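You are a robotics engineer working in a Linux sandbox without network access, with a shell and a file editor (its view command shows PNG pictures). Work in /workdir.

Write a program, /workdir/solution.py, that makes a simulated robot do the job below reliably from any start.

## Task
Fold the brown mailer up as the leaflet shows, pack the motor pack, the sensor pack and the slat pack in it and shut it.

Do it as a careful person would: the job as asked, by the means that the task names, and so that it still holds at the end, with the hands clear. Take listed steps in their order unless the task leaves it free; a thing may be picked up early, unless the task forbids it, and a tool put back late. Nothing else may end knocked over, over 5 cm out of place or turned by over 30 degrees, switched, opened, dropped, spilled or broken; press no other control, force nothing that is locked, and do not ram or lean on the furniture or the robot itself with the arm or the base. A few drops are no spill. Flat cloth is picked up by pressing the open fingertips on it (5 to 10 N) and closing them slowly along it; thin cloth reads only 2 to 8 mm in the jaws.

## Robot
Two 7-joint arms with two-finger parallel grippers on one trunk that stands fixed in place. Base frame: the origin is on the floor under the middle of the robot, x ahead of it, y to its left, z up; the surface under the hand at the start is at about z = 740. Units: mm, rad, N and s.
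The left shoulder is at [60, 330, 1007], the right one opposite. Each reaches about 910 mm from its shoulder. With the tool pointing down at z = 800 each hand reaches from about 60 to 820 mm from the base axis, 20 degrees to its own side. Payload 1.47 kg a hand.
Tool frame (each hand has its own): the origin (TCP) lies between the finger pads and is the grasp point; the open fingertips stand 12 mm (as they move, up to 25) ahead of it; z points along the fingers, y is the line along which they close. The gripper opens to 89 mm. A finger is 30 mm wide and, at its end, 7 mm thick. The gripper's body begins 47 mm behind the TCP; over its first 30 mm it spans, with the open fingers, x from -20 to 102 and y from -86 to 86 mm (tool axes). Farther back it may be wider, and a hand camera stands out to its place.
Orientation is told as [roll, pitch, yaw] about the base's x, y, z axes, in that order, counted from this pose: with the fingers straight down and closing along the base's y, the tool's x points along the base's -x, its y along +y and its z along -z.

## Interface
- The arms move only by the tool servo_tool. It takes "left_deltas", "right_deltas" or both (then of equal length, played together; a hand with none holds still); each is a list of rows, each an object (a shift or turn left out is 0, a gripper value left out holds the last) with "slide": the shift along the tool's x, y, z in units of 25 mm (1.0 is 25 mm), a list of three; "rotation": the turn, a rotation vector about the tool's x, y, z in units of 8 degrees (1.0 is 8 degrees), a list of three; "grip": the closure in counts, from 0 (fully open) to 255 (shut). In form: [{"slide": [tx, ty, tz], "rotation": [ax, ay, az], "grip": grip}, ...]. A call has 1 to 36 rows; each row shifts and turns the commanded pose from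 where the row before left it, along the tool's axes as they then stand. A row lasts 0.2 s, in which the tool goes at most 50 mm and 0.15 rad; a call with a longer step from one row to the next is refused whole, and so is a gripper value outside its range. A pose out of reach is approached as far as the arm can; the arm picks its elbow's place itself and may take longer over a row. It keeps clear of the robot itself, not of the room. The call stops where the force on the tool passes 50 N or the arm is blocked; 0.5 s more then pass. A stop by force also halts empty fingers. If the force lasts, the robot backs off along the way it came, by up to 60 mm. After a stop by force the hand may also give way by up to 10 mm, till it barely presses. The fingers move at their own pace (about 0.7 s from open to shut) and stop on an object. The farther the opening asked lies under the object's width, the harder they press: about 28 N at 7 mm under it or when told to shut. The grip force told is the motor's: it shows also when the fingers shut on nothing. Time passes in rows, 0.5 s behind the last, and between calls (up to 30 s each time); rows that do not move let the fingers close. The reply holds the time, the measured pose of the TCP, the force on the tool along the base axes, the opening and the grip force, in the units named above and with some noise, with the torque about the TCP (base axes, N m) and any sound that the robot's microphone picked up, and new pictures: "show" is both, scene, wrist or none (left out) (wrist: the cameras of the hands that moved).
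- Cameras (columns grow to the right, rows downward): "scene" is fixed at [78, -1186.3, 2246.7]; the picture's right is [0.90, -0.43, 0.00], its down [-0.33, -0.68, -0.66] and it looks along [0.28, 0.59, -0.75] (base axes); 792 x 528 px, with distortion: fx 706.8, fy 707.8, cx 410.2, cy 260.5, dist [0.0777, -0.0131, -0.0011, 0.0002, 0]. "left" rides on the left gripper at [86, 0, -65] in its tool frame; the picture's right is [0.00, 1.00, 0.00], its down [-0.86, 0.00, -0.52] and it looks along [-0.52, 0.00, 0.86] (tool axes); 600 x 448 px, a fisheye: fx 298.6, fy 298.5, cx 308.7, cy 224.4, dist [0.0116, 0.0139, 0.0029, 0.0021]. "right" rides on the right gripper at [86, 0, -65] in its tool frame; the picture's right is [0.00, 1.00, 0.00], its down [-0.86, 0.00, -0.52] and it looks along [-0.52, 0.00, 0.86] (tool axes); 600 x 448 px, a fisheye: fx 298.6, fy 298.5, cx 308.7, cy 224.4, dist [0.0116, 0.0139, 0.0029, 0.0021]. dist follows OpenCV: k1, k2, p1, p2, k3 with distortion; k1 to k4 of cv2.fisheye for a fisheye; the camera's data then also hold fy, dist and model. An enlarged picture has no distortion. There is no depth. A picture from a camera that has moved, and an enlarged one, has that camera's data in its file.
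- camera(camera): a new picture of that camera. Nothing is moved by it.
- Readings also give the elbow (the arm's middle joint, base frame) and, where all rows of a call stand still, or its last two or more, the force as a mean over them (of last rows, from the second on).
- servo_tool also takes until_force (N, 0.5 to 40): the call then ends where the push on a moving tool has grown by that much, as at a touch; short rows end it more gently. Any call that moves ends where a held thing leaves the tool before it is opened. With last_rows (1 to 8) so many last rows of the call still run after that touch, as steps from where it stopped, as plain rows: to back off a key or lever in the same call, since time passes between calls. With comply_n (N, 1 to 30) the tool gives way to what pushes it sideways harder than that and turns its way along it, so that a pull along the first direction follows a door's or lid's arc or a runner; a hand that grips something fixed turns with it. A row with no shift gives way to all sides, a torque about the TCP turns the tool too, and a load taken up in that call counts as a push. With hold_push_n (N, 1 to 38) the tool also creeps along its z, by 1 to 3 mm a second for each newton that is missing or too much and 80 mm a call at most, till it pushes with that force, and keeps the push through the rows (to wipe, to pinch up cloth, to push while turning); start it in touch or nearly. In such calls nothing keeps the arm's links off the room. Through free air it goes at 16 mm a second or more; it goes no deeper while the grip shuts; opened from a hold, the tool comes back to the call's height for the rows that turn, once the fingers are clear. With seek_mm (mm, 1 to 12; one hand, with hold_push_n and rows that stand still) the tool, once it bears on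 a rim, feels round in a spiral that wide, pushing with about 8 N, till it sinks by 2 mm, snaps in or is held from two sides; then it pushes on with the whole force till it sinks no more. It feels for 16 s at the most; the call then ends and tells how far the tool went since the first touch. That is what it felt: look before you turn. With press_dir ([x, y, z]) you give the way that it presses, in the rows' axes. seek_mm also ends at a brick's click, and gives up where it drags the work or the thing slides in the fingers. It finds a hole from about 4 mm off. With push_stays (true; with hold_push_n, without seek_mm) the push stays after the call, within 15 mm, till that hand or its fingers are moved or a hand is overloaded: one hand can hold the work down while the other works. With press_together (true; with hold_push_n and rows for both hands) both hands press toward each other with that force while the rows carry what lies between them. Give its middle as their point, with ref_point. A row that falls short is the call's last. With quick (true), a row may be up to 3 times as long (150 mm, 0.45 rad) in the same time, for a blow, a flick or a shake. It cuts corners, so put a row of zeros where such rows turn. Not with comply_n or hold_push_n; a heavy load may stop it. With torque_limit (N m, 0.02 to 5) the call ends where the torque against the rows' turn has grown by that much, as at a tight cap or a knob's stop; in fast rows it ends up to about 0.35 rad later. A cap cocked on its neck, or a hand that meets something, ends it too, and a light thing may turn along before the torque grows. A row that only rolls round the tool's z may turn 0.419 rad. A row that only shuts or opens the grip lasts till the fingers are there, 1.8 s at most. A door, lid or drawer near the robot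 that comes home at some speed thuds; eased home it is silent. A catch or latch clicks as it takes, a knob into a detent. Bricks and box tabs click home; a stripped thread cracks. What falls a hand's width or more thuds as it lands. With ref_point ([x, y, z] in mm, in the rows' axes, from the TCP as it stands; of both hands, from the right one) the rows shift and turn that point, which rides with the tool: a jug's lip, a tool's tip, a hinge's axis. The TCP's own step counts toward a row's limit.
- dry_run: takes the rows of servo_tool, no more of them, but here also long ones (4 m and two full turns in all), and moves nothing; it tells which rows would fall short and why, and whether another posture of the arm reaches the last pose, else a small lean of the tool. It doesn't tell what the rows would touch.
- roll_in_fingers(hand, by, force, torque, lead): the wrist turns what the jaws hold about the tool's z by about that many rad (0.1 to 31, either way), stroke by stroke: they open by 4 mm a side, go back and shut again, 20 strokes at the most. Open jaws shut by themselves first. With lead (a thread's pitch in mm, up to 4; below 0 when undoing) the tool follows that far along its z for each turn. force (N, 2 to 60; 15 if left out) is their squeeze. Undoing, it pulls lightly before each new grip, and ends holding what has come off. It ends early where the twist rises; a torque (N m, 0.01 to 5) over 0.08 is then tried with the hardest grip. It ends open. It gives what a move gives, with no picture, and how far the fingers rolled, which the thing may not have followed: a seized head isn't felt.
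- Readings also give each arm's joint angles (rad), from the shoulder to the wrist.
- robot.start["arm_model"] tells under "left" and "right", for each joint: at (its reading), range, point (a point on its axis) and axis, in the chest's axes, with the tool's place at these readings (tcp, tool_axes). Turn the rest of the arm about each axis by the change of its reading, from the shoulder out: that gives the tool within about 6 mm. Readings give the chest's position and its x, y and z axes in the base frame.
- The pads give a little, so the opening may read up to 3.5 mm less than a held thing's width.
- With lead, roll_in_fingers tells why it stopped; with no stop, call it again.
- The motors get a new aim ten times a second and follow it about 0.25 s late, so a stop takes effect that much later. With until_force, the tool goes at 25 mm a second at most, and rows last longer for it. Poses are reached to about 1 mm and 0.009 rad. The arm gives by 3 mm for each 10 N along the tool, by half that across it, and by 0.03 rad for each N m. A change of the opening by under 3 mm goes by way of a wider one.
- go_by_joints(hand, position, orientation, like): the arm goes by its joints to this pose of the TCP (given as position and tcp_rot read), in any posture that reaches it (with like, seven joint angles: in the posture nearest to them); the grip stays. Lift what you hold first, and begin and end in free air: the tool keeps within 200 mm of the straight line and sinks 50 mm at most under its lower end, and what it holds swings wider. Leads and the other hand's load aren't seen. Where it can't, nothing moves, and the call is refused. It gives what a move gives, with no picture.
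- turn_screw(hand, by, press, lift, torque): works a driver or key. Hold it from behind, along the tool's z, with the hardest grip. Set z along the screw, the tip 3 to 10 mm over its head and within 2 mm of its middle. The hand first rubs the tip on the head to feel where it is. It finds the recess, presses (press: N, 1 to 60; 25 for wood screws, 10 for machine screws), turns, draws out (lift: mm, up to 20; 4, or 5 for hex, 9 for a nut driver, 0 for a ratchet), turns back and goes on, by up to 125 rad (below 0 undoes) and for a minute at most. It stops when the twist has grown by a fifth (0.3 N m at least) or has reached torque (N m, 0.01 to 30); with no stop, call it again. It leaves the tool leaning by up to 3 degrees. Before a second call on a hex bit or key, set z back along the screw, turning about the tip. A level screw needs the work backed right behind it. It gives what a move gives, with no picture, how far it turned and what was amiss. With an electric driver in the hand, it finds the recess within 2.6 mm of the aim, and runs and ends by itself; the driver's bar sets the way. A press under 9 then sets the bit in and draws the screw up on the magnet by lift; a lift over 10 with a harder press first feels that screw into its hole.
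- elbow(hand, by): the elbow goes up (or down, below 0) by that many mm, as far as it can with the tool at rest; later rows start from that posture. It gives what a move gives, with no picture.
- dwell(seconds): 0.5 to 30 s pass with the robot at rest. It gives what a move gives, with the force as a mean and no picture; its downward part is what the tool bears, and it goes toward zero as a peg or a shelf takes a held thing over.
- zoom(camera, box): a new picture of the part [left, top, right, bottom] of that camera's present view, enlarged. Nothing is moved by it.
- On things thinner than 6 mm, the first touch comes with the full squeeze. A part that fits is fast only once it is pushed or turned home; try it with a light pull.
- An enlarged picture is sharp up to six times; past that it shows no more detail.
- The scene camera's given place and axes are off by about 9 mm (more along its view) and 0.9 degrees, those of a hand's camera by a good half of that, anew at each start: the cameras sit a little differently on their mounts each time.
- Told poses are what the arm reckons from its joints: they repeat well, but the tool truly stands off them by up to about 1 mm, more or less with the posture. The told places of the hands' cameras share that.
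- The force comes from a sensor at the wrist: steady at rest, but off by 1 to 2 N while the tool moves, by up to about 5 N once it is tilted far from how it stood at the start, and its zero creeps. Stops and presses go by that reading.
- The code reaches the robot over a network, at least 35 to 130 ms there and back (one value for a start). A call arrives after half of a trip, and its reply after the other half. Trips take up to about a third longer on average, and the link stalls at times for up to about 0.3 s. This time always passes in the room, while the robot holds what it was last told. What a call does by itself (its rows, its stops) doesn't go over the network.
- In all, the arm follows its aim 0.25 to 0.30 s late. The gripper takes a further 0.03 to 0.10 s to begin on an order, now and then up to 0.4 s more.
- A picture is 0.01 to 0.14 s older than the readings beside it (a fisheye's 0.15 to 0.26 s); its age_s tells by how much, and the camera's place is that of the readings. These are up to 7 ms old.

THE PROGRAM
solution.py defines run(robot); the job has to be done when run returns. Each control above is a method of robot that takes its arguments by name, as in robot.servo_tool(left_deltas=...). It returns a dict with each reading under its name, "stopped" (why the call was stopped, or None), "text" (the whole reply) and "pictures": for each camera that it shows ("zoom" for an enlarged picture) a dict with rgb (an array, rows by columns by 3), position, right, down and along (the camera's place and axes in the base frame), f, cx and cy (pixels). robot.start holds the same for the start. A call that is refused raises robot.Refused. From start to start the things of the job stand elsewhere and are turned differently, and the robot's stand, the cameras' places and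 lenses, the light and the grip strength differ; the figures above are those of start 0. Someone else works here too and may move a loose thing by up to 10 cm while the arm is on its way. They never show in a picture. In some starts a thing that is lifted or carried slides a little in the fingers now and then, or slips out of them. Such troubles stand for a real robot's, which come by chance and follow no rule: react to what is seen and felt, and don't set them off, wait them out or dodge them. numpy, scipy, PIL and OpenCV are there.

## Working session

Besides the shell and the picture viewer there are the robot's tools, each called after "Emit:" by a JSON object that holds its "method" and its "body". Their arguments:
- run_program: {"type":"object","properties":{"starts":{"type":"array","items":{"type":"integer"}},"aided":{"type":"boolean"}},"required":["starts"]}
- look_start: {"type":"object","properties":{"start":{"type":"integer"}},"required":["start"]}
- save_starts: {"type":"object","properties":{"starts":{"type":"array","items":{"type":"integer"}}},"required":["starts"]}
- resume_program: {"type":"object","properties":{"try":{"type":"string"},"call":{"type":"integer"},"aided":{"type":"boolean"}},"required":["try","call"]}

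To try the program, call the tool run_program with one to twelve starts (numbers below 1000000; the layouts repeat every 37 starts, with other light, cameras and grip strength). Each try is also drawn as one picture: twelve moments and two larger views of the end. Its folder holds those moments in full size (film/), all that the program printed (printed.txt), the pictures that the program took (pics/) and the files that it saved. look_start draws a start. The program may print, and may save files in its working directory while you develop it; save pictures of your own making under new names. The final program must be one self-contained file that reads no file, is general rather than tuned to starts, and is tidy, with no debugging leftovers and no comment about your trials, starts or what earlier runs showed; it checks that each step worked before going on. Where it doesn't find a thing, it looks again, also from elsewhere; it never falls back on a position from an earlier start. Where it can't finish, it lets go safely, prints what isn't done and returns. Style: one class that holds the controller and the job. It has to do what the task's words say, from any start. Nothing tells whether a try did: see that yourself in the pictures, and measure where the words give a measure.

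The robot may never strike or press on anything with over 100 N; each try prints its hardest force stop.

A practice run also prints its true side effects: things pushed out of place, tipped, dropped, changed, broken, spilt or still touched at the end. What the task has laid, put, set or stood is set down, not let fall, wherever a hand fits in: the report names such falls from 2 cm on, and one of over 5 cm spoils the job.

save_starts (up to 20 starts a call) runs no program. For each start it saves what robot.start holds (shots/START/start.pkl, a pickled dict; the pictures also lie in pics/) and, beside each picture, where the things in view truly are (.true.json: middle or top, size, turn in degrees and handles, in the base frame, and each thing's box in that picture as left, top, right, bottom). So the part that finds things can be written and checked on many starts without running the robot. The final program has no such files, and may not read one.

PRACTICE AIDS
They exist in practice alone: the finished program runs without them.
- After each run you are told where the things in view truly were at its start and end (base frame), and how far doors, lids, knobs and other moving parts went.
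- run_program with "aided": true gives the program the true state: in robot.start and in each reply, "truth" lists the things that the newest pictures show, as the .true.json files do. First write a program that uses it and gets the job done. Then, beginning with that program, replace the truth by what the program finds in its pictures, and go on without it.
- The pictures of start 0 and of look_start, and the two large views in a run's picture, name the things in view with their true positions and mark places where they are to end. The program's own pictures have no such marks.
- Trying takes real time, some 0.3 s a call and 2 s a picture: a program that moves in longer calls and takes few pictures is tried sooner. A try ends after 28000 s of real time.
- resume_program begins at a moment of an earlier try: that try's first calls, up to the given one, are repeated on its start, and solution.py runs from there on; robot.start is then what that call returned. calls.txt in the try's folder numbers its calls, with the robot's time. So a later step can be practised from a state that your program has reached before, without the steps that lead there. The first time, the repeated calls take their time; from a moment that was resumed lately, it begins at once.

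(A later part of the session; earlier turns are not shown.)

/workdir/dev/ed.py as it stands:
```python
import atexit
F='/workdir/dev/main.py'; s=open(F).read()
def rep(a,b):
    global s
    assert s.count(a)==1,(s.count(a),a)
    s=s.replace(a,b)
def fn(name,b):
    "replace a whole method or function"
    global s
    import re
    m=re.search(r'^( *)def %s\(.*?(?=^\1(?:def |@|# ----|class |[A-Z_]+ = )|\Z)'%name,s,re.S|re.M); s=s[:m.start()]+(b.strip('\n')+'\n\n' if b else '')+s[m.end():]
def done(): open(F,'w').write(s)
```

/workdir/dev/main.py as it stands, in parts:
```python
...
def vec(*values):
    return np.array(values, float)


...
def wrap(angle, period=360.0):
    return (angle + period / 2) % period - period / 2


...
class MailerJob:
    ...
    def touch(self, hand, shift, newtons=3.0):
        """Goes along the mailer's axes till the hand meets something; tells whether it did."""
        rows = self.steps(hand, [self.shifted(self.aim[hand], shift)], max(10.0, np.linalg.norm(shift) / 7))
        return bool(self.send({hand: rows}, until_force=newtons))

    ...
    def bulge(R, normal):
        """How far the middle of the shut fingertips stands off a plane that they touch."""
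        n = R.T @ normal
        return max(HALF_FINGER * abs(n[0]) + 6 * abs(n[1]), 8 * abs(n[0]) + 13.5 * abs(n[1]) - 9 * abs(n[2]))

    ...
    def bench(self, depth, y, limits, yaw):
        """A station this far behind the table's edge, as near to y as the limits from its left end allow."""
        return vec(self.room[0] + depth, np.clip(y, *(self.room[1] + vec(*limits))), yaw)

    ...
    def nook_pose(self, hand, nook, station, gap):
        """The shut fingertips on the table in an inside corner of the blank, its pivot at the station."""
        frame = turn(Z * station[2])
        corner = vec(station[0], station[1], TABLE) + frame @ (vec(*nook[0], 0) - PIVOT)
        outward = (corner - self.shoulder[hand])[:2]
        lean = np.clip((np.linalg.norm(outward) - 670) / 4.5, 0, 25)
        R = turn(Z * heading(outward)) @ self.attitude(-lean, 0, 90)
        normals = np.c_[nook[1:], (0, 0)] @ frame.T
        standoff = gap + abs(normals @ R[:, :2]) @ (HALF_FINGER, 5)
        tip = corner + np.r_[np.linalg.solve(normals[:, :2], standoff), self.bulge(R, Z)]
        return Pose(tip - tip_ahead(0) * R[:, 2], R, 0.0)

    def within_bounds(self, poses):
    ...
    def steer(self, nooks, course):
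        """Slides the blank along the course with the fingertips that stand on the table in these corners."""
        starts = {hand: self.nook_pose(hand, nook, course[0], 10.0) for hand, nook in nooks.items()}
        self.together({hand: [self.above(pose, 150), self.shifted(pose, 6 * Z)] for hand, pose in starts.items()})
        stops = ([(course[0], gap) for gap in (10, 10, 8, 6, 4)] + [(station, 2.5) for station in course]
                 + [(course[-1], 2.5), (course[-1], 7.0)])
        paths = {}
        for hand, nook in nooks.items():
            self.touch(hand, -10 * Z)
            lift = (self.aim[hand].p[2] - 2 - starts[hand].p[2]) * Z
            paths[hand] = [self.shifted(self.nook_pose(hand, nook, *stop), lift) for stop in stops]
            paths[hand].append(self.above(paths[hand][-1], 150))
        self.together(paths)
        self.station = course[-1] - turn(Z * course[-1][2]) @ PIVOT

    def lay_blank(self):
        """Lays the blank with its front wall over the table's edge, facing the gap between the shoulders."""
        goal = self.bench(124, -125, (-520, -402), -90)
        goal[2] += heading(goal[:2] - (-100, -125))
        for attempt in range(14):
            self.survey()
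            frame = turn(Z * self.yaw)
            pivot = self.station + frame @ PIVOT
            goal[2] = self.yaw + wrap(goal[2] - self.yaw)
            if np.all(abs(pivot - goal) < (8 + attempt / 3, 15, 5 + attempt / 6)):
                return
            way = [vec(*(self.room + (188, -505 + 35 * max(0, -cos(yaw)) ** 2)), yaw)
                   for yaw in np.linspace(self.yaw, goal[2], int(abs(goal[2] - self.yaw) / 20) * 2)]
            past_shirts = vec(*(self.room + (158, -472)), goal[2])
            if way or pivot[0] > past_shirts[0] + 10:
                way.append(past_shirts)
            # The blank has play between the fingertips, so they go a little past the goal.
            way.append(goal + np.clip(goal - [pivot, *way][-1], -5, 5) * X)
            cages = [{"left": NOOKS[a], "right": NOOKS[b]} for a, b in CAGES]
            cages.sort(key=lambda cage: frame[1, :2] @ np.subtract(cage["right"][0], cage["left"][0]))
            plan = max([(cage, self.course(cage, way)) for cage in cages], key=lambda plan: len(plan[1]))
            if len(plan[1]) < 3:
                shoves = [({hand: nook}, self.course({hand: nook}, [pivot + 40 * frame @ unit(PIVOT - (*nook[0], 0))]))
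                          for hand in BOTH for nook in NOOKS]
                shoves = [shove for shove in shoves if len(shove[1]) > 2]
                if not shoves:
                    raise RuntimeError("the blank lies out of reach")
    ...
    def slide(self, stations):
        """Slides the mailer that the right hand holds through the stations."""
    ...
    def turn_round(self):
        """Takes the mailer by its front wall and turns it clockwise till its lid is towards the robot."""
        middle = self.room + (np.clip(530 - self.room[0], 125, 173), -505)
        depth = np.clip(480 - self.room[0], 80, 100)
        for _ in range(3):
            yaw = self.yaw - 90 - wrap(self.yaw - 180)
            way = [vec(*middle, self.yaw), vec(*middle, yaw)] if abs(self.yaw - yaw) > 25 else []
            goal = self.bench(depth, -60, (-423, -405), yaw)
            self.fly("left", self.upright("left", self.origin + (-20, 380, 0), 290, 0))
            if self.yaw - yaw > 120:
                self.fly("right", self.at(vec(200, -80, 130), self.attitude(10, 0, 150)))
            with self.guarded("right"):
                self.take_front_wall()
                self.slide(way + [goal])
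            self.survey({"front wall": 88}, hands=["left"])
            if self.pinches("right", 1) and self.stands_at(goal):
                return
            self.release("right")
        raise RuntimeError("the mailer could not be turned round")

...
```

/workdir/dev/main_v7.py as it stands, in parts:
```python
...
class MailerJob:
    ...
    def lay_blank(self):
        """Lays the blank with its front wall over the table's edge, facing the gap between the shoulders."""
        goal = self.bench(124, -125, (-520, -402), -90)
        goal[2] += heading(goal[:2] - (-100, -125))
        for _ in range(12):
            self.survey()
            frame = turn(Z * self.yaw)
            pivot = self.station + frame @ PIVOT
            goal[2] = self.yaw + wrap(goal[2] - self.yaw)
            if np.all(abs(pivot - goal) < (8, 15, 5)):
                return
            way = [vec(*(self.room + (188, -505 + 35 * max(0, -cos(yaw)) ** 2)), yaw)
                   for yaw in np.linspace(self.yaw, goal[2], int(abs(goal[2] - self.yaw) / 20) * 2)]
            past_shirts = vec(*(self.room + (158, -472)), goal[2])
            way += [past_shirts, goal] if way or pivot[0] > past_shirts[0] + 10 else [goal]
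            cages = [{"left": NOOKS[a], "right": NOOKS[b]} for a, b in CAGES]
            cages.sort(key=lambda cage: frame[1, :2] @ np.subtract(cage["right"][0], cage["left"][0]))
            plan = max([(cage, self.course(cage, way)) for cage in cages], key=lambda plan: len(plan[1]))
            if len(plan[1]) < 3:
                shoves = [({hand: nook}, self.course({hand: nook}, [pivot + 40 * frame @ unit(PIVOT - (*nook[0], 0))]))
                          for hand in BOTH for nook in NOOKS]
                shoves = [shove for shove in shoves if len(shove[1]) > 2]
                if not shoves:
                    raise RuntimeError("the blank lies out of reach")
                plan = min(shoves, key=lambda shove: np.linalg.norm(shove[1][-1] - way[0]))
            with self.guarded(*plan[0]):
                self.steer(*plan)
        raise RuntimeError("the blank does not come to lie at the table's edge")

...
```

View /workdir/pics/a.png

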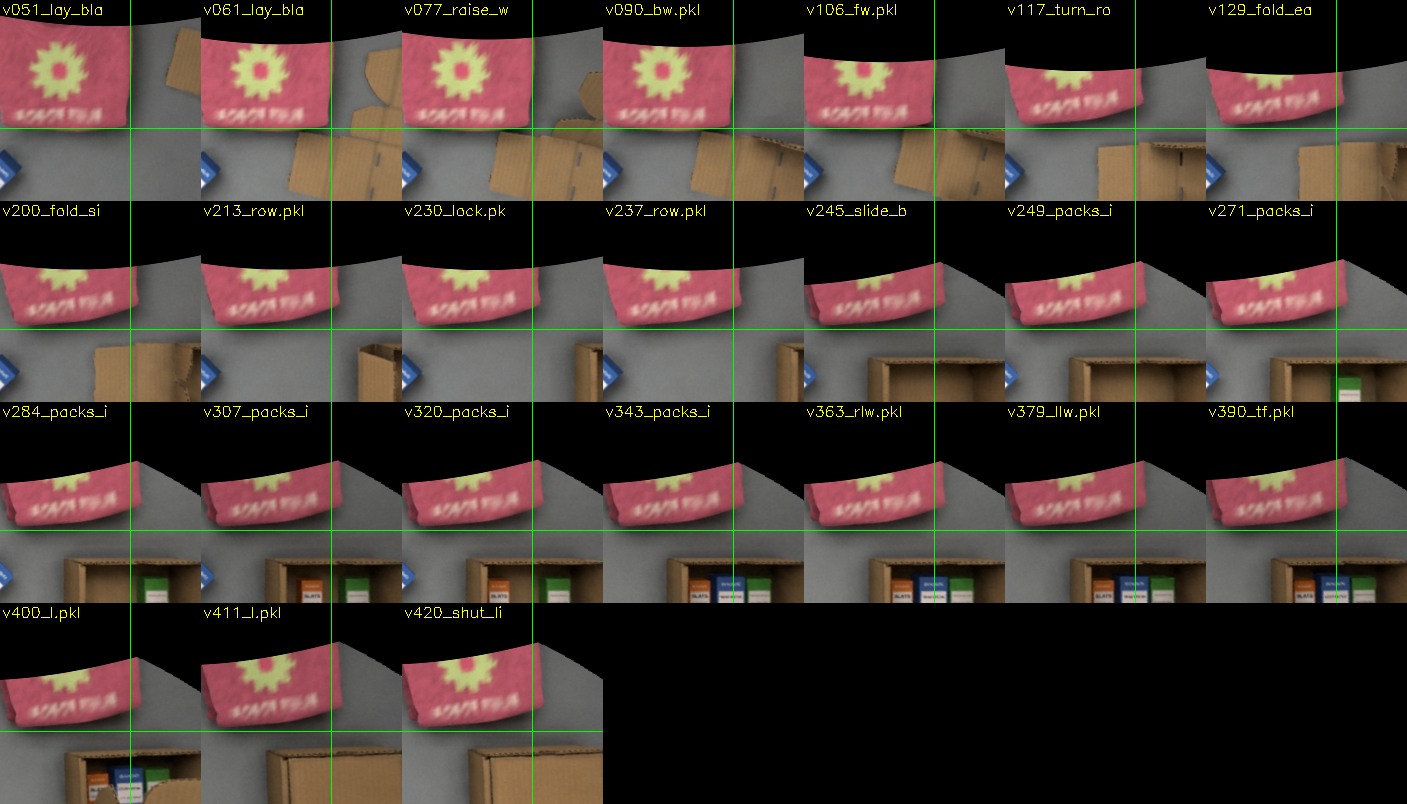

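```bash
cd /workdir/dev && cp main.py main_v8.py && python3 - <<'E'
from ed import *
rep('''        middle = self.room + (np.clip(530 - self.room[0], 125, 173), -505)
        depth = np.clip(480 - self.room[0], 80, 100)
        for _ in range(3):
            yaw = self.yaw - 90 - wrap(self.yaw - 180)
            way = [vec(*middle, self.yaw), vec(*middle, yaw)] if abs(self.yaw - yaw) > 25 else []
            goal = self.bench(depth, -60, (-423, -405), yaw)
''','''        past_shirts, middle = self.room + [(85, -470), (np.clip(530 - self.room[0], 125, 173), -505)]
        depth = np.clip(480 - self.room[0], 80, 100)
        for _ in range(3):
            yaw = self.yaw - 90 - wrap(self.yaw - 180)
            way = [vec(*past_shirts, self.yaw), vec(*middle, self.yaw), vec(*middle, yaw), vec(*past_shirts, yaw)]
            goal = self.bench(depth, -60, (-423, -405), yaw)
''')
rep('''                self.slide(way + [goal])
''','''                self.slide(way + [goal] if abs(self.yaw - yaw) > 25 else [goal])
''')
rep('''        tip = corner + np.r_[np.linalg.solve(normals[:, :2], standoff), self.bulge(R, Z)]
        return''','''        tip = corner + np.r_[np.linalg.solve(normals[:, :2], standoff), self.bulge(R, Z)]
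        tip[0] = max(tip[0], self.room[0])
        return''')
rep('''            self.touch(hand, -10 * Z)
            lift =''','''            if not self.touch(hand, -12 * Z):
                raise RuntimeError(f"the {hand} hand did not find the table")
            lift =''')
rep('''            if np.all(abs(pivot - goal) < (8 + attempt / 3, 15, 5 + attempt / 6)):
''','''            if np.all(abs(pivot - goal + 2 * X) < (10 + attempt / 3, 15, 5 + attempt / 6)):
''')
rep('''                way.append(past_shirts)
            # The blank has play between the fingertips, so they go a little past the goal.
            way.append(goal + np.clip(goal - [pivot, *way][-1], -5, 5) * X)
''','''                way += [past_shirts, goal]
            else:
                # The blank has play between the fingertips, so a small correction goes a little past the goal.
                way = [goal + np.clip(goal - pivot, -5, 5) * X]
''')
done()
E
cat mock.py | head -70; cat mk.sh
```

```text
"""kinematic dry run of the whole plan: reach, j7, hand-hand, hand-room, hand-mailer in flights"""
import sys,pickle,importlib.util,os
import check
from check import np,vec,turn,Z,Rotation,TOOL_DOWN,Pose,ik,dist,gp
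os.chdir('/tmp'); open('log.txt','w')
spec=importlib.util.spec_from_file_location('sol','/workdir/solution.py'); S=importlib.util.module_from_spec(spec); spec.loader.exec_module(S)
class Rob:
    class Refused(Exception): pass
    def __init__(s,n):
        s.start=pickle.load(open(f'/workdir/shots/{n}/start.pkl','rb')); s.r={k:v for k,v in s.start.items() if k!='pictures'}; s.r.update(stopped=None,text=''); s.worst={}
    def pose(s,h): return Pose(vec(*s.r[h+'_position']),Rotation.from_euler('xyz',s.r[h+'_tcp_rot']).as_matrix()@TOOL_DOWN,s.r[h+'_opening'])
    def note(s,k,v,lim,x=''):
        if v<lim and v<s.worst.get(k,(1e9,))[0]: s.worst[k]=(round(v,1),x)
    def servo_tool(s,**a):
        f=sys._getframe(1); st=[]
        while f: st.append(f.f_code.co_name); f=f.f_back
        who=[n for n in st if n not in('f','send','play','move','fly','press','rise','together','touch','look','hold','grip','call')][0]
        H=[h for h in('left','right') if h+'_deltas' in a]; j=s.job
        for i in range(len(a[H[0]+'_deltas'])):
            for h in H:
                r=a[h+'_deltas'][i]; p=s.pose(h); assert np.linalg.norm(r['slide'])<=2 and np.linalg.norm(r['rotation'])*8<8.59,(who,r)
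                s.r[h+'_position']=p.p+p.R@r['slide']*25; s.r[h+'_tcp_rot']=Rotation.from_matrix(p.R@turn(vec(*r['rotation'])*8)@TOOL_DOWN).as_euler('xyz'); s.r[h+'_opening']=88.8*(1-r['grip']/255)
            s.r['clock']=round(s.r['clock']+.2,1)
            if i%2 and i<len(a[H[0]+'_deltas'])-1: continue
            k=(who,)
            s.note(k+('hands',),dist(s.pose('left'),gp(s.pose('right')),())[0],20)
            for h in H:
                p=s.pose(h); q,e=ik(h,p); s.note(k+(h,'reach'),-e,-2,((p.p-j.origin)@turn(Z*j.yaw)).round()); s.note(k+(h,'j7'),3.14-abs(q[6]),.2)
                if j.room is not None:
                    G=gp(p)-vec(*j.room,740)
                    for n,lo,hi in(('basket',(0,-1100,0),(520,-765,85)),('shirt',(178,-245,0),(418,-25,42)),('leaflet',(528,-1100,0),(630,-505,350)),('pack',(44,-71,0),(116,-29,26))):
                        if n!='pack' or not {'park_packs','fill_box','fold_wings_and_flap','shut_lid'}&set(st): s.note(k+(h,n),np.maximum(lo-G,G-hi).max(1).min(),12)
                if ('fly' in st or 'look' in st):
                    d=dist(p,np.vstack(S.mailer_outlines(j.station,j.folds)),()); s.note(k+(h,'mailer'),d[0],1.5,d[1])
        s.r['clock']+=.6
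        return dict(s.r)
    def dwell(s,seconds): s.r['clock']+=seconds; return dict(s.r)
    def camera(s,camera): return dict(pictures=s.start['pictures'],text='')
class Dry(S.Aid):
    last=None; keep=lambda *a,**k:0; loud=1e9; inside={}; step=''
    def find_mailer(s,views,guess,folds,turns):
        r=(s.first if s.room is None else guess),folds,0.03; return r
    def survey(s,goal=(),*a,**k):
        s.folds.update(goal); return S.MailerJob.survey(s,goal,*a,**k)
    def fit(s,v,st,f,**k): return st,{**f,"lid":90}
    def view(s,*a): return None
    def straighten(s,h,p): s.fly(h,p)
    held={}
    def pinches(s,h,n=None): return s.aim[h].opening==0 and s.held.get(h)
    def lid_angle(s): s.mismatch=lambda *a:-a[2]['lid']; return S.MailerJob.lid_angle(s)
    def find_corner(s,v): return vec(197,285)+s.d
    def find_pack(s,v,name,*a,**k): return vec(.2*(not k or np.hypot(*(s.P[name]-s.station)[:2])<80),*s.P[name])
    def grip(s,h,o):
        s.held[h]=o==0; r=super().grip(h,o); return r+7.5 if sys._getframe(1).f_code.co_name=='close_on' else r
    def push_aside(s,name,x,side):
        super().push_aside(name,x,side); s.P[name]=s.P[name]+(0,20*side,0)
    def set_down(s,name,pose,*a):
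        s.P[name]=vec(*pose.p[:2],90); return super().set_down(name,pose,*a)
if __name__=='__main__':
  for arg in sys.argv[1:]:
    dx,dy,x,y,yaw=eval(arg); r=Rob(0); j=r.job=Dry(r); j.d=vec(dx,dy); j.first=vec(x,y,yaw)
    j.P={'motor pack':vec(430+dx,dy-60,10),'sensor pack':vec(450+dx,dy+100,60),'slat pack':vec(430+dx,dy+200,120)}
    j.go(); print(arg,'%.0f s'%r.r['clock'],j.robot.n,'calls')
    for k,v in r.worst.items(): print('  ',*k,*v)
  print(*[l for l in open('log.txt') if 'FAIL' in l or '>' in l])
cd /workdir; cat dev/main.py dev/aid.py dev/$1.py > solution.py; python3 -m py_compile solution.py; date
```

```bash
cd /workdir && sh dev/mk.sh t1 && cd dev && (for a in 0,0,560,-200,-120 0,-100,590,-333,-105 0,100,561,-71,-60 100,0,592,-246,-61 50,-50,569,-215,-98 0,0,424,-130,-90; do (timeout 550 python3 mock.py $a > /tmp/m_$a.txt 2>&1 &) ; done; sleep 1; while pgrep -f mock.py >/dev/null; do sleep 3; done; cat /tmp/m_0,0,560,-200,-120.txt /tmp/m_0,-100,590,-333,-105.txt /tmp/m_0,100,561,-71,-60.txt /tmp/m_100,0,592,-246,-61.txt /tmp/m_50,-50,569,-215,-98.txt /tmp/m_0,0,424,-130,-90.txt | cut -c1-110)
```

```text
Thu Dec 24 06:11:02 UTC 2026
0,0,560,-200,-120 282 s 147 calls
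  > Drawing back: the left hand did not find the table.
   > Drawing back: the left hand did not find the table.
   > Drawing back: the left hand did not find the table.
   > Drawing back: the left hand did not find the table.
   > Drawing back: the left hand did not find the table.
   > Drawing back: the left hand did not find the table.
   > Drawing back: the left hand did not find the table.
   > Drawing back: the left hand did not find the table.
   > Drawing back: the left hand did not find the table.
   > Drawing back: the left hand did not find the table.
   > Drawing back: the left hand did not find the table.
   > Drawing back: the left hand did not find the table.
   > Drawing back: the left hand did not find the table.
   > Drawing back: the left hand did not find the table.
   > Drawing back: the left hand did not find the table.
   > Drawing back: the left hand did not find the table.
   > Drawing back: the left hand did not find the table.
   > Drawing back: the left hand did not find the table.
   > Drawing back: the left hand did not find the table.
   > Drawing back: the left hand did not find the table.
   > Drawing back: the left hand did not find the table.
   > Drawing back: the left hand did not find the table.
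   > Drawing back: the left hand did not find the table.
   > Drawing back: the left hand did not find the table.
   > Drawing back: the left hand did not find the table.
   > Drawing back: the left hand did not find the table.
   > Drawing back: the left hand did not find the table.
   > Drawing back: the left hand did not find the table.
   > Drawing back: the left hand did not find the table.
   > Drawing back: the left hand did not find the table.
   > Drawing back: the left hand did not find the table.
   > Drawing back: the left hand did not find the table.
   > Drawing back: the left hand did not find the table.
   > Drawing back: the left hand did not find the table.
   > Drawing back: the left hand did not find the table.
   > Drawing back: the left hand did not find the table.
   > Drawing back: the left hand did not find the table.
   > Drawing back: the left hand did not find the table.
   > Drawing back: the left hand did not find the table.
   > Drawing back: the left hand did not find the table.
   > Drawing back: the left hand did not find the table.
   > Drawing back: the left hand did not find the table.
   > Drawing back: the left hand did not find the table.
   > Drawing back: the left hand did not find the table.
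   > Drawing back: the left hand did not find the table.
   > Drawing back: the left hand did not find the table.
   > Drawing back: the left hand did not find the table.
   > Drawing back: the left hand did not find the table.
   > Drawing back: the left hand did not find the table.
   > Drawing back: the left hand did not find the table.
   > Drawing back: the left hand did not find the table.
   > Drawing back: the left hand did not find the table.
   > Drawing back: the left hand did not find the table.
   > Drawing back: the left hand did not find the table.
   > Drawing back: the left hand did not find the table.
   > Drawing back: the left hand did not find the table.
   > Drawing back: the left hand did not find the table.
   > Drawing back: the left hand did not find the table.
   > Drawing back: the left hand did not find the table.
   > Drawing back: the left hand did not find the table.
   > Drawing back: the left hand did not find the table.
   > Drawing back: the left hand did not find the table.
   > Drawing back: the left hand did not find the table.
   > Drawing back: the left hand did not find the table.
   > Drawing back: the left hand did not find the table.
   > Drawing back: the left hand did not find the table.
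 FAIL raise_walls() 277.5 RuntimeError("the blank does not come to lie at the table's edge") ['raise_walls:811
   > Drawing back: the left hand did not find the table.
   > Drawing back: the left hand did not find the table.
 FAIL raise_walls() 282.5 RuntimeError("the blank does not come to lie at the table's edge") ['raise_walls:811
 FAIL raise_walls() 282.5 RuntimeError("the blank does not come to lie at the table's edge") ['raise_walls:811
   > Drawing back: the left hand did not find the table.
   > Drawing back: the left hand did not find the table.
 FAIL raise_walls() 282.3 RuntimeError("the blank does not come to lie at the table's edge") ['raise_walls:811

0,-100,590,-333,-105 278 s 147 calls
  > Drawing back: the left hand did not find the table.
   > Drawing back: the left hand did not find the table.
   > Drawing back: the left hand did not find the table.
   > Drawing back: the left hand did not find the table.
   > Drawing back: the left hand did not find the table.
   > Drawing back: the left hand did not find the table.
   > Drawing back: the left hand did not find the table.
   > Drawing back: the left hand did not find the table.
   > Drawing back: the left hand did not find the table.
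   > Drawing back: the left hand did not find the table.
   > Drawing back: the left hand did not find the table.
   > Drawing back: the left hand did not find the table.
   > Drawing back: the left hand did not find the table.
   > Drawing back: the left hand did not find the table.
   > Drawing back: the left hand did not find the table.
   > Drawing back: the left hand did not find the table.
   > Drawing back: the left hand did not find the table.
   > Drawing back: the left hand did not find the table.
   > Drawing back: the left hand did not find the table.
   > Drawing back: the left hand did not find the table.
   > Drawing back: the left hand did not find the table.
   > Drawing back: the left hand did not find the table.
   > Drawing back: the left hand did not find the table.
   > Drawing back: the left hand did not find the table.
   > Drawing back: the left hand did not find the table.
   > Drawing back: the left hand did not find the table.
   > Drawing back: the left hand did not find the table.
   > Drawing back: the left hand did not find the table.
   > Drawing back: the left hand did not find the table.
   > Drawing back: the left hand did not find the table.
   > Drawing back: the left hand did not find the table.
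   > Drawing back: the left hand did not find the table.
   > Drawing back: the left hand did not find the table.
   > Drawing back: the left hand did not find the table.
   > Drawing back: the left hand did not find the table.
   > Drawing back: the left hand did not find the table.
   > Drawing back: the left hand did not find the table.
   > Drawing back: the left hand did not find the table.
   > Drawing back: the left hand did not find the table.
   > Drawing back: the left hand did not find the table.
   > Drawing back: the left hand did not find the table.
   > Drawing back: the left hand did not find the table.
   > Drawing back: the left hand did not find the table.
   > Drawing back: the left hand did not find the table.
   > Drawing back: the left hand did not find the table.
   > Drawing back: the left hand did not find the table.
   > Drawing back: the left hand did not find the table.
   > Drawing back: the left hand did not find the table.
   > Drawing back: the left hand did not find the table.
   > Drawing back: the left hand did not find the table.
   > Drawing back: the left hand did not find the table.
   > Drawing back: the left hand did not find the table.
   > Drawing back: the left hand did not find the table.
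   > Drawing back: the left hand did not find the table.
   > Drawing back: the left hand did not find the table.
   > Drawing back: the left hand did not find the table.
   > Drawing back: the left hand did not find the table.
   > Drawing back: the left hand did not find the table.
   > Drawing back: the left hand did not find the table.
   > Drawing back: the left hand did not find the table.
   > Drawing back: the left hand did not find the table.
   > Drawing back: the left hand did not find the table.
   > Drawing back: the left hand did not find the table.
   > Drawing back: the left hand did not find the table.
   > Drawing back: the left hand did not find the table.
   > Drawing back: the left hand did not find the table.
 FAIL raise_walls() 277.5 RuntimeError("the blank does not come to lie at the table's edge") ['raise_walls:811

0,100,561,-71,-60 292 s 147 calls
   steer left shirt 10.4 
   back_off left shirt 10.4 
  > Drawing back: the left hand did not find the table.
   > Drawing back: the left hand did not find the table.
   > Drawing back: the left hand did not find the table.
   > Drawing back: the left hand did not find the table.
   > Drawing back: the left hand did not find the table.
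   > Drawing back: the left hand did not find the table.
   > Drawing back: the left hand did not find the table.
   > Drawing back: the left hand did not find the table.
   > Drawing back: the left hand did not find the table.
   > Drawing back: the left hand did not find the table.
   > Drawing back: the left hand did not find the table.
   > Drawing back: the left hand did not find the table.
   > Drawing back: the left hand did not find the table.
   > Drawing back: the left hand did not find the table.
   > Drawing back: the left hand did not find the table.
   > Drawing back: the left hand did not find the table.
   > Drawing back: the left hand did not find the table.
   > Drawing back: the left hand did not find the table.
   > Drawing back: the left hand did not find the table.
   > Drawing back: the left hand did not find the table.
   > Drawing back: the left hand did not find the table.
   > Drawing back: the left hand did not find the table.
   > Drawing back: the left hand did not find the table.
   > Drawing back: the left hand did not find the table.
   > Drawing back: the left hand did not find the table.
   > Drawing back: the left hand did not find the table.
   > Drawing back: the left hand did not find the table.
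   > Drawing back: the left hand did not find the table.
   > Drawing back: the left hand did not find the table.
   > Drawing back: the left hand did not find the table.
   > Drawing back: the left hand did not find the table.
   > Drawing back: the left hand did not find the table.
   > Drawing back: the left hand did not find the table.
   > Drawing back: the left hand did not find the table.
   > Drawing back: the left hand did not find the table.
   > Drawing back: the left hand did not find the table.
   > Drawing back: the left hand did not find the table.
   > Drawing back: the left hand did not find the table.
   > Drawing back: the left hand did not find the table.
   > Drawing back: the left hand did not find the table.
   > Drawing back: the left hand did not find the table.
   > Drawing back: the left hand did not find the table.
   > Drawing back: the left hand did not find the table.
   > Drawing back: the left hand did not find the table.
   > Drawing back: the left hand did not find the table.
   > Drawing back: the left hand did not find the table.
   > Drawing back: the left hand did not find the table.
   > Drawing back: the left hand did not find the table.
   > Drawing back: the left hand did not find the table.
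   > Drawing back: the left hand did not find the table.
   > Drawing back: the left hand did not find the table.
   > Drawing back: the left hand did not find the table.
   > Drawing back: the left hand did not find the table.
   > Drawing back: the left hand did not find the table.
   > Drawing back: the left hand did not find the table.
   > Drawing back: the left hand did not find the table.
   > Drawing back: the left hand did not find the table.
   > Drawing back: the left hand did not find the table.
   > Drawing back: the left hand did not find the table.
   > Drawing back: the left hand did not find the table.
   > Drawing back: the left hand did not find the table.
   > Drawing back: the left hand did not find the table.
   > Drawing back: the left hand did not find the table.
   > Drawing back: the left hand did not find the table.
   > Drawing back: the left hand did not find the table.
   > Drawing back: the left hand did not find the table.
 FAIL raise_walls() 277.5 RuntimeError("the blank does not come to lie at the table's edge") ['raise_walls:811
   > Drawing back: the left hand did not find the table.
   > Drawing back: the left hand did not find the table.
 FAIL raise_walls() 282.5 RuntimeError("the blank does not come to lie at the table's edge") ['raise_walls:811
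 FAIL raise_walls() 282.5 RuntimeError("the blank does not come to lie at the table's edge") ['raise_walls:811
   > Drawing back: the left hand did not find the table.
   > Drawing back: the left hand did not find the table.
 FAIL raise_walls() 282.3 RuntimeError("the blank does not come to lie at the table's edge") ['raise_walls:811
   > Drawing back: the left hand did not find the table.
 FAIL raise_walls() 292.5 RuntimeError("the blank does not come to lie at the table's edge") ['raise_walls:811

100,0,592,-246,-61 282 s 147 calls
  > Drawing back: the left hand did not find the table.
   > Drawing back: the left hand did not find the table.
   > Drawing back: the left hand did not find the table.
   > Drawing back: the left hand did not find the table.
   > Drawing back: the left hand did not find the table.
   > Drawing back: the left hand did not find the table.
   > Drawing back: the left hand did not find the table.
   > Drawing back: the left hand did not find the table.
   > Drawing back: the left hand did not find the table.
   > Drawing back: the left hand did not find the table.
   > Drawing back: the left hand did not find the table.
   > Drawing back: the left hand did not find the table.
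   > Drawing back: the left hand did not find the table.
   > Drawing back: the left hand did not find the table.
   > Drawing back: the left hand did not find the table.
   > Drawing back: the left hand did not find the table.
   > Drawing back: the left hand did not find the table.
   > Drawing back: the left hand did not find the table.
   > Drawing back: the left hand did not find the table.
   > Drawing back: the left hand did not find the table.
   > Drawing back: the left hand did not find the table.
   > Drawing back: the left hand did not find the table.
   > Drawing back: the left hand did not find the table.
   > Drawing back: the left hand did not find the table.
   > Drawing back: the left hand did not find the table.
   > Drawing back: the left hand did not find the table.
   > Drawing back: the left hand did not find the table.
   > Drawing back: the left hand did not find the table.
   > Drawing back: the left hand did not find the table.
   > Drawing back: the left hand did not find the table.
   > Drawing back: the left hand did not find the table.
   > Drawing back: the left hand did not find the table.
   > Drawing back: the left hand did not find the table.
   > Drawing back: the left hand did not find the table.
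   > Drawing back: the left hand did not find the table.
   > Drawing back: the left hand did not find the table.
   > Drawing back: the left hand did not find the table.
   > Drawing back: the left hand did not find the table.
   > Drawing back: the left hand did not find the table.
   > Drawing back: the left hand did not find the table.
   > Drawing back: the left hand did not find the table.
   > Drawing back: the left hand did not find the table.
   > Drawing back: the left hand did not find the table.
   > Drawing back: the left hand did not find the table.
   > Drawing back: the left hand did not find the table.
   > Drawing back: the left hand did not find the table.
   > Drawing back: the left hand did not find the table.
   > Drawing back: the left hand did not find the table.
   > Drawing back: the left hand did not find the table.
   > Drawing back: the left hand did not find the table.
   > Drawing back: the left hand did not find the table.
   > Drawing back: the left hand did not find the table.
   > Drawing back: the left hand did not find the table.
   > Drawing back: the left hand did not find the table.
   > Drawing back: the left hand did not find the table.
   > Drawing back: the left hand did not find the table.
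   > Drawing back: the left hand did not find the table.
   > Drawing back: the left hand did not find the table.
   > Drawing back: the left hand did not find the table.
   > Drawing back: the left hand did not find the table.
   > Drawing back: the left hand did not find the table.
   > Drawing back: the left hand did not find the table.
   > Drawing back: the left hand did not find the table.
   > Drawing back: the left hand did not find the table.
   > Drawing back: the left hand did not find the table.
   > Drawing back: the left hand did not find the table.
 FAIL raise_walls() 277.5 RuntimeError("the blank does not come to lie at the table's edge") ['raise_walls:811
   > Drawing back: the left hand did not find the table.
   > Drawing back: the left hand did not find the table.
 FAIL raise_walls() 282.5 RuntimeError("the blank does not come to lie at the table's edge") ['raise_walls:811

50,-50,569,-215,-98 282 s 147 calls
  > Drawing back: the left hand did not find the table.
   > Drawing back: the left hand did not find the table.
   > Drawing back: the left hand did not find the table.
   > Drawing back: the left hand did not find the table.
   > Drawing back: the left hand did not find the table.
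   > Drawing back: the left hand did not find the table.
   > Drawing back: the left hand did not find the table.
   > Drawing back: the left hand did not find the table.
   > Drawing back: the left hand did not find the table.
   > Drawing back: the left hand did not find the table.
   > Drawing back: the left hand did not find the table.
   > Drawing back: the left hand did not find the table.
   > Drawing back: the left hand did not find the table.
   > Drawing back: the left hand did not find the table.
   > Drawing back: the left hand did not find the table.
   > Drawing back: the left hand did not find the table.
   > Drawing back: the left hand did not find the table.
   > Drawing back: the left hand did not find the table.
   > Drawing back: the left hand did not find the table.
   > Drawing back: the left hand did not find the table.
   > Drawing back: the left hand did not find the table.
   > Drawing back: the left hand did not find the table.
   > Drawing back: the left hand did not find the table.
   > Drawing back: the left hand did not find the table.
   > Drawing back: the left hand did not find the table.
   > Drawing back: the left hand did not find the table.
   > Drawing back: the left hand did not find the table.
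   > Drawing back: the left hand did not find the table.
   > Drawing back: the left hand did not find the table.
   > Drawing back: the left hand did not find the table.
   > Drawing back: the left hand did not find the table.
   > Drawing back: the left hand did not find the table.
   > Drawing back: the left hand did not find the table.
   > Drawing back: the left hand did not find the table.
   > Drawing back: the left hand did not find the table.
   > Drawing back: the left hand did not find the table.
   > Drawing back: the left hand did not find the table.
   > Drawing back: the left hand did not find the table.
   > Drawing back: the left hand did not find the table.
   > Drawing back: the left hand did not find the table.
   > Drawing back: the left hand did not find the table.
   > Drawing back: the left hand did not find the table.
   > Drawing back: the left hand did not find the table.
   > Drawing back: the left hand did not find the table.
   > Drawing back: the left hand did not find the table.
   > Drawing back: the left hand did not find the table.
   > Drawing back: the left hand did not find the table.
   > Drawing back: the left hand did not find the table.
   > Drawing back: the left hand did not find the table.
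   > Drawing back: the left hand did not find the table.
   > Drawing back: the left hand did not find the table.
   > Drawing back: the left hand did not find the table.
   > Drawing back: the left hand did not find the table.
   > Drawing back: the left hand did not find the table.
   > Drawing back: the left hand did not find the table.
   > Drawing back: the left hand did not find the table.
   > Drawing back: the left hand did not find the table.
   > Drawing back: the left hand did not find the table.
   > Drawing back: the left hand did not find the table.
   > Drawing back: the left hand did not find the table.
   > Drawing back: the left hand did not find the table.
   > Drawing back: the left hand did not find the table.
   > Drawing back: the left hand did not find the table.
   > Drawing back: the left hand did not find the table.
   > Drawing back: the left hand did not find the table.
   > Drawing back: the left hand did not find the table.
 FAIL raise_walls() 277.5 RuntimeError("the blank does not come to lie at the table's edge") ['raise_walls:811
   > Drawing back: the left hand did not find the table.
   > Drawing back: the left hand did not find the table.
 FAIL raise_walls() 282.5 RuntimeError("the blank does not come to lie at the table's edge") ['raise_walls:811
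 FAIL raise_walls() 282.5 RuntimeError("the blank does not come to lie at the table's edge") ['raise_walls:811

0,0,424,-130,-90 855 s 395 calls
   push_ears left shirt 2.3 
   crease_lid hands 13.3 
   tuck_in hands 10.8 
   press_lid left mailer -1.7 pad
  > Drawing back: the left hand did not find the table.
   > Drawing back: the left hand did not find the table.
   > Drawing back: the left hand did not find the table.
   > Drawing back: the left hand did not find the table.
   > Drawing back: the left hand did not find the table.
   > Drawing back: the left hand did not find the table.
   > Drawing back: the left hand did not find the table.
   > Drawing back: the left hand did not find the table.
   > Drawing back: the left hand did not find the table.
   > Drawing back: the left hand did not find the table.
   > Drawing back: the left hand did not find the table.
   > Drawing back: the left hand did not find the table.
   > Drawing back: the left hand did not find the table.
   > Drawing back: the left hand did not find the table.
   > Drawing back: the left hand did not find the table.
   > Drawing back: the left hand did not find the table.
   > Drawing back: the left hand did not find the table.
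   > Drawing back: the left hand did not find the table.
   > Drawing back: the left hand did not find the table.
   > Drawing back: the left hand did not find the table.
   > Drawing back: the left hand did not find the table.
   > Drawing back: the left hand did not find the table.
   > Drawing back: the left hand did not find the table.
   > Drawing back: the left hand did not find the table.
   > Drawing back: the left hand did not find the table.
   > Drawing back: the left hand did not find the table.
   > Drawing back: the left hand did not find the table.
   > Drawing back: the left hand did not find the table.
   > Drawing back: the left hand did not find the table.
   > Drawing back: the left hand did not find the table.
   > Drawing back: the left hand did not find the table.
   > Drawing back: the left hand did not find the table.
   > Drawing back: the left hand did not find the table.
   > Drawing back: the left hand did not find the table.
   > Drawing back: the left hand did not find the table.
   > Drawing back: the left hand did not find the table.
   > Drawing back: the left hand did not find the table.
   > Drawing back: the left hand did not find the table.
   > Drawing back: the left hand did not find the table.
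   > Drawing back: the left hand did not find the table.
   > Drawing back: the left hand did not find the table.
   > Drawing back: the left hand did not find the table.
   > Drawing back: the left hand did not find the table.
   > Drawing back: the left hand did not find the table.
   > Drawing back: the left hand did not find the table.
   > Drawing back: the left hand did not find the table.
   > Drawing back: the left hand did not find the table.
   > Drawing back: the left hand did not find the table.
   > Drawing back: the left hand did not find the table.
   > Drawing back: the left hand did not find the table.
   > Drawing back: the left hand did not find the table.
   > Drawing back: the left hand did not find the table.
   > Drawing back: the left hand did not find the table.
   > Drawing back: the left hand did not find the table.
   > Drawing back: the left hand did not find the table.
   > Drawing back: the left hand did not find the table.
   > Drawing back: the left hand did not find the table.
   > Drawing back: the left hand did not find the table.
   > Drawing back: the left hand did not find the table.
   > Drawing back: the left hand did not find the table.
   > Drawing back: the left hand did not find the table.
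   > Drawing back: the left hand did not find the table.
   > Drawing back: the left hand did not find the table.
   > Drawing back: the left hand did not find the table.
   > Drawing back: the left hand did not find the table.
   > Drawing back: the left hand did not find the table.
 FAIL raise_walls() 277.5 RuntimeError("the blank does not come to lie at the table's edge") ['raise_walls:811
   > Drawing back: the left hand did not find the table.
   > Drawing back: the left hand did not find the table.
 FAIL raise_walls() 282.5 RuntimeError("the blank does not come to lie at the table's edge") ['raise_walls:811
 FAIL raise_walls() 282.5 RuntimeError("the blank does not come to lie at the table's edge") ['raise_walls:811
   > Drawing back: the left hand did not find the table.
   > Drawing back: the left hand did not find the table.
 FAIL raise_walls() 282.3 RuntimeError("the blank does not come to lie at the table's edge") ['raise_walls:811
   > Drawing back: the left hand did not find the table.
 FAIL raise_walls() 292.5 RuntimeError("the blank does not come to lie at the table's edge") ['raise_walls:811
```

```bash
cd /workdir/dev && python3 - <<'E'
s=open('mock.py').read()
s=s.replace("os.chdir('/tmp');","import tempfile; os.chdir(tempfile.mkdtemp());")
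s=s.replace("    held={}\n","    held={}\n    def touch(s,h,shift,*a):\n        st=sys._getframe(1).f_code.co_name=='steer'; return super().touch(h,shift/(1+st),*a) or st\n")
s=s.replace("if 'FAIL' in l or '>' in l])","if 'FAIL' in l or '>' in l][-3:])")
open('mock.py','w').write(s)
E
rm -f /tmp/m_*.txt; for a in 0,0,560,-200,-120 0,-100,590,-333,-105 0,100,561,-71,-60 100,0,592,-246,-61 50,-50,569,-215,-98 0,0,425,-130,-90; do timeout 550 python3 mock.py $a > /tmp/m_$a.txt 2>&1 & done; wait; cat /tmp/m_*.txt | cut -c1-110 | grep . | head -50
```

```text
0,-100,590,-333,-105 860 s 395 calls
   push_ears left shirt 2.3 
   crease_lid hands 13.3 
   tuck_in hands 10.8 
   press_lid left mailer -1.7 pad
0,0,425,-130,-90 841 s 388 calls
   push_ears left shirt 2.3 
   crease_lid hands 13.3 
   tuck_in hands 10.8 
   press_lid left mailer -1.7 pad
0,0,560,-200,-120 861 s 395 calls
   push_ears left shirt 2.3 
   crease_lid hands 13.3 
   tuck_in hands 10.8 
   press_lid left mailer -1.7 pad
0,100,561,-71,-60 862 s 395 calls
   steer left shirt 10.4 
   push_ears left shirt 2.3 
   push_ears right basket 9.9 
   raise_side_wall right basket 3.2 
   crease_lid hands 13.3 
   tuck_in hands 10.8 
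   press_lid left mailer -1.7 pad
100,0,592,-246,-61 858 s 395 calls
   steer left shirt 8.4 
   push_ears left shirt 7.4 
   crease_lid hands 13.3 
   tuck_in hands 10.8 
   press_lid left mailer -1.7 pad
50,-50,569,-215,-98 856 s 394 calls
   push_ears left shirt 7.4 
   crease_lid hands 13.3 
   tuck_in hands 10.8 
   press_lid left mailer -1.7 pad
```

```bash
cd /workdir && cp dev/main.py solution.py && cp dev/main.py dev/main_v9.py && python3 -m py_compile solution.py && awk 'length>120' solution.py | wc -l
```

```text
0
```

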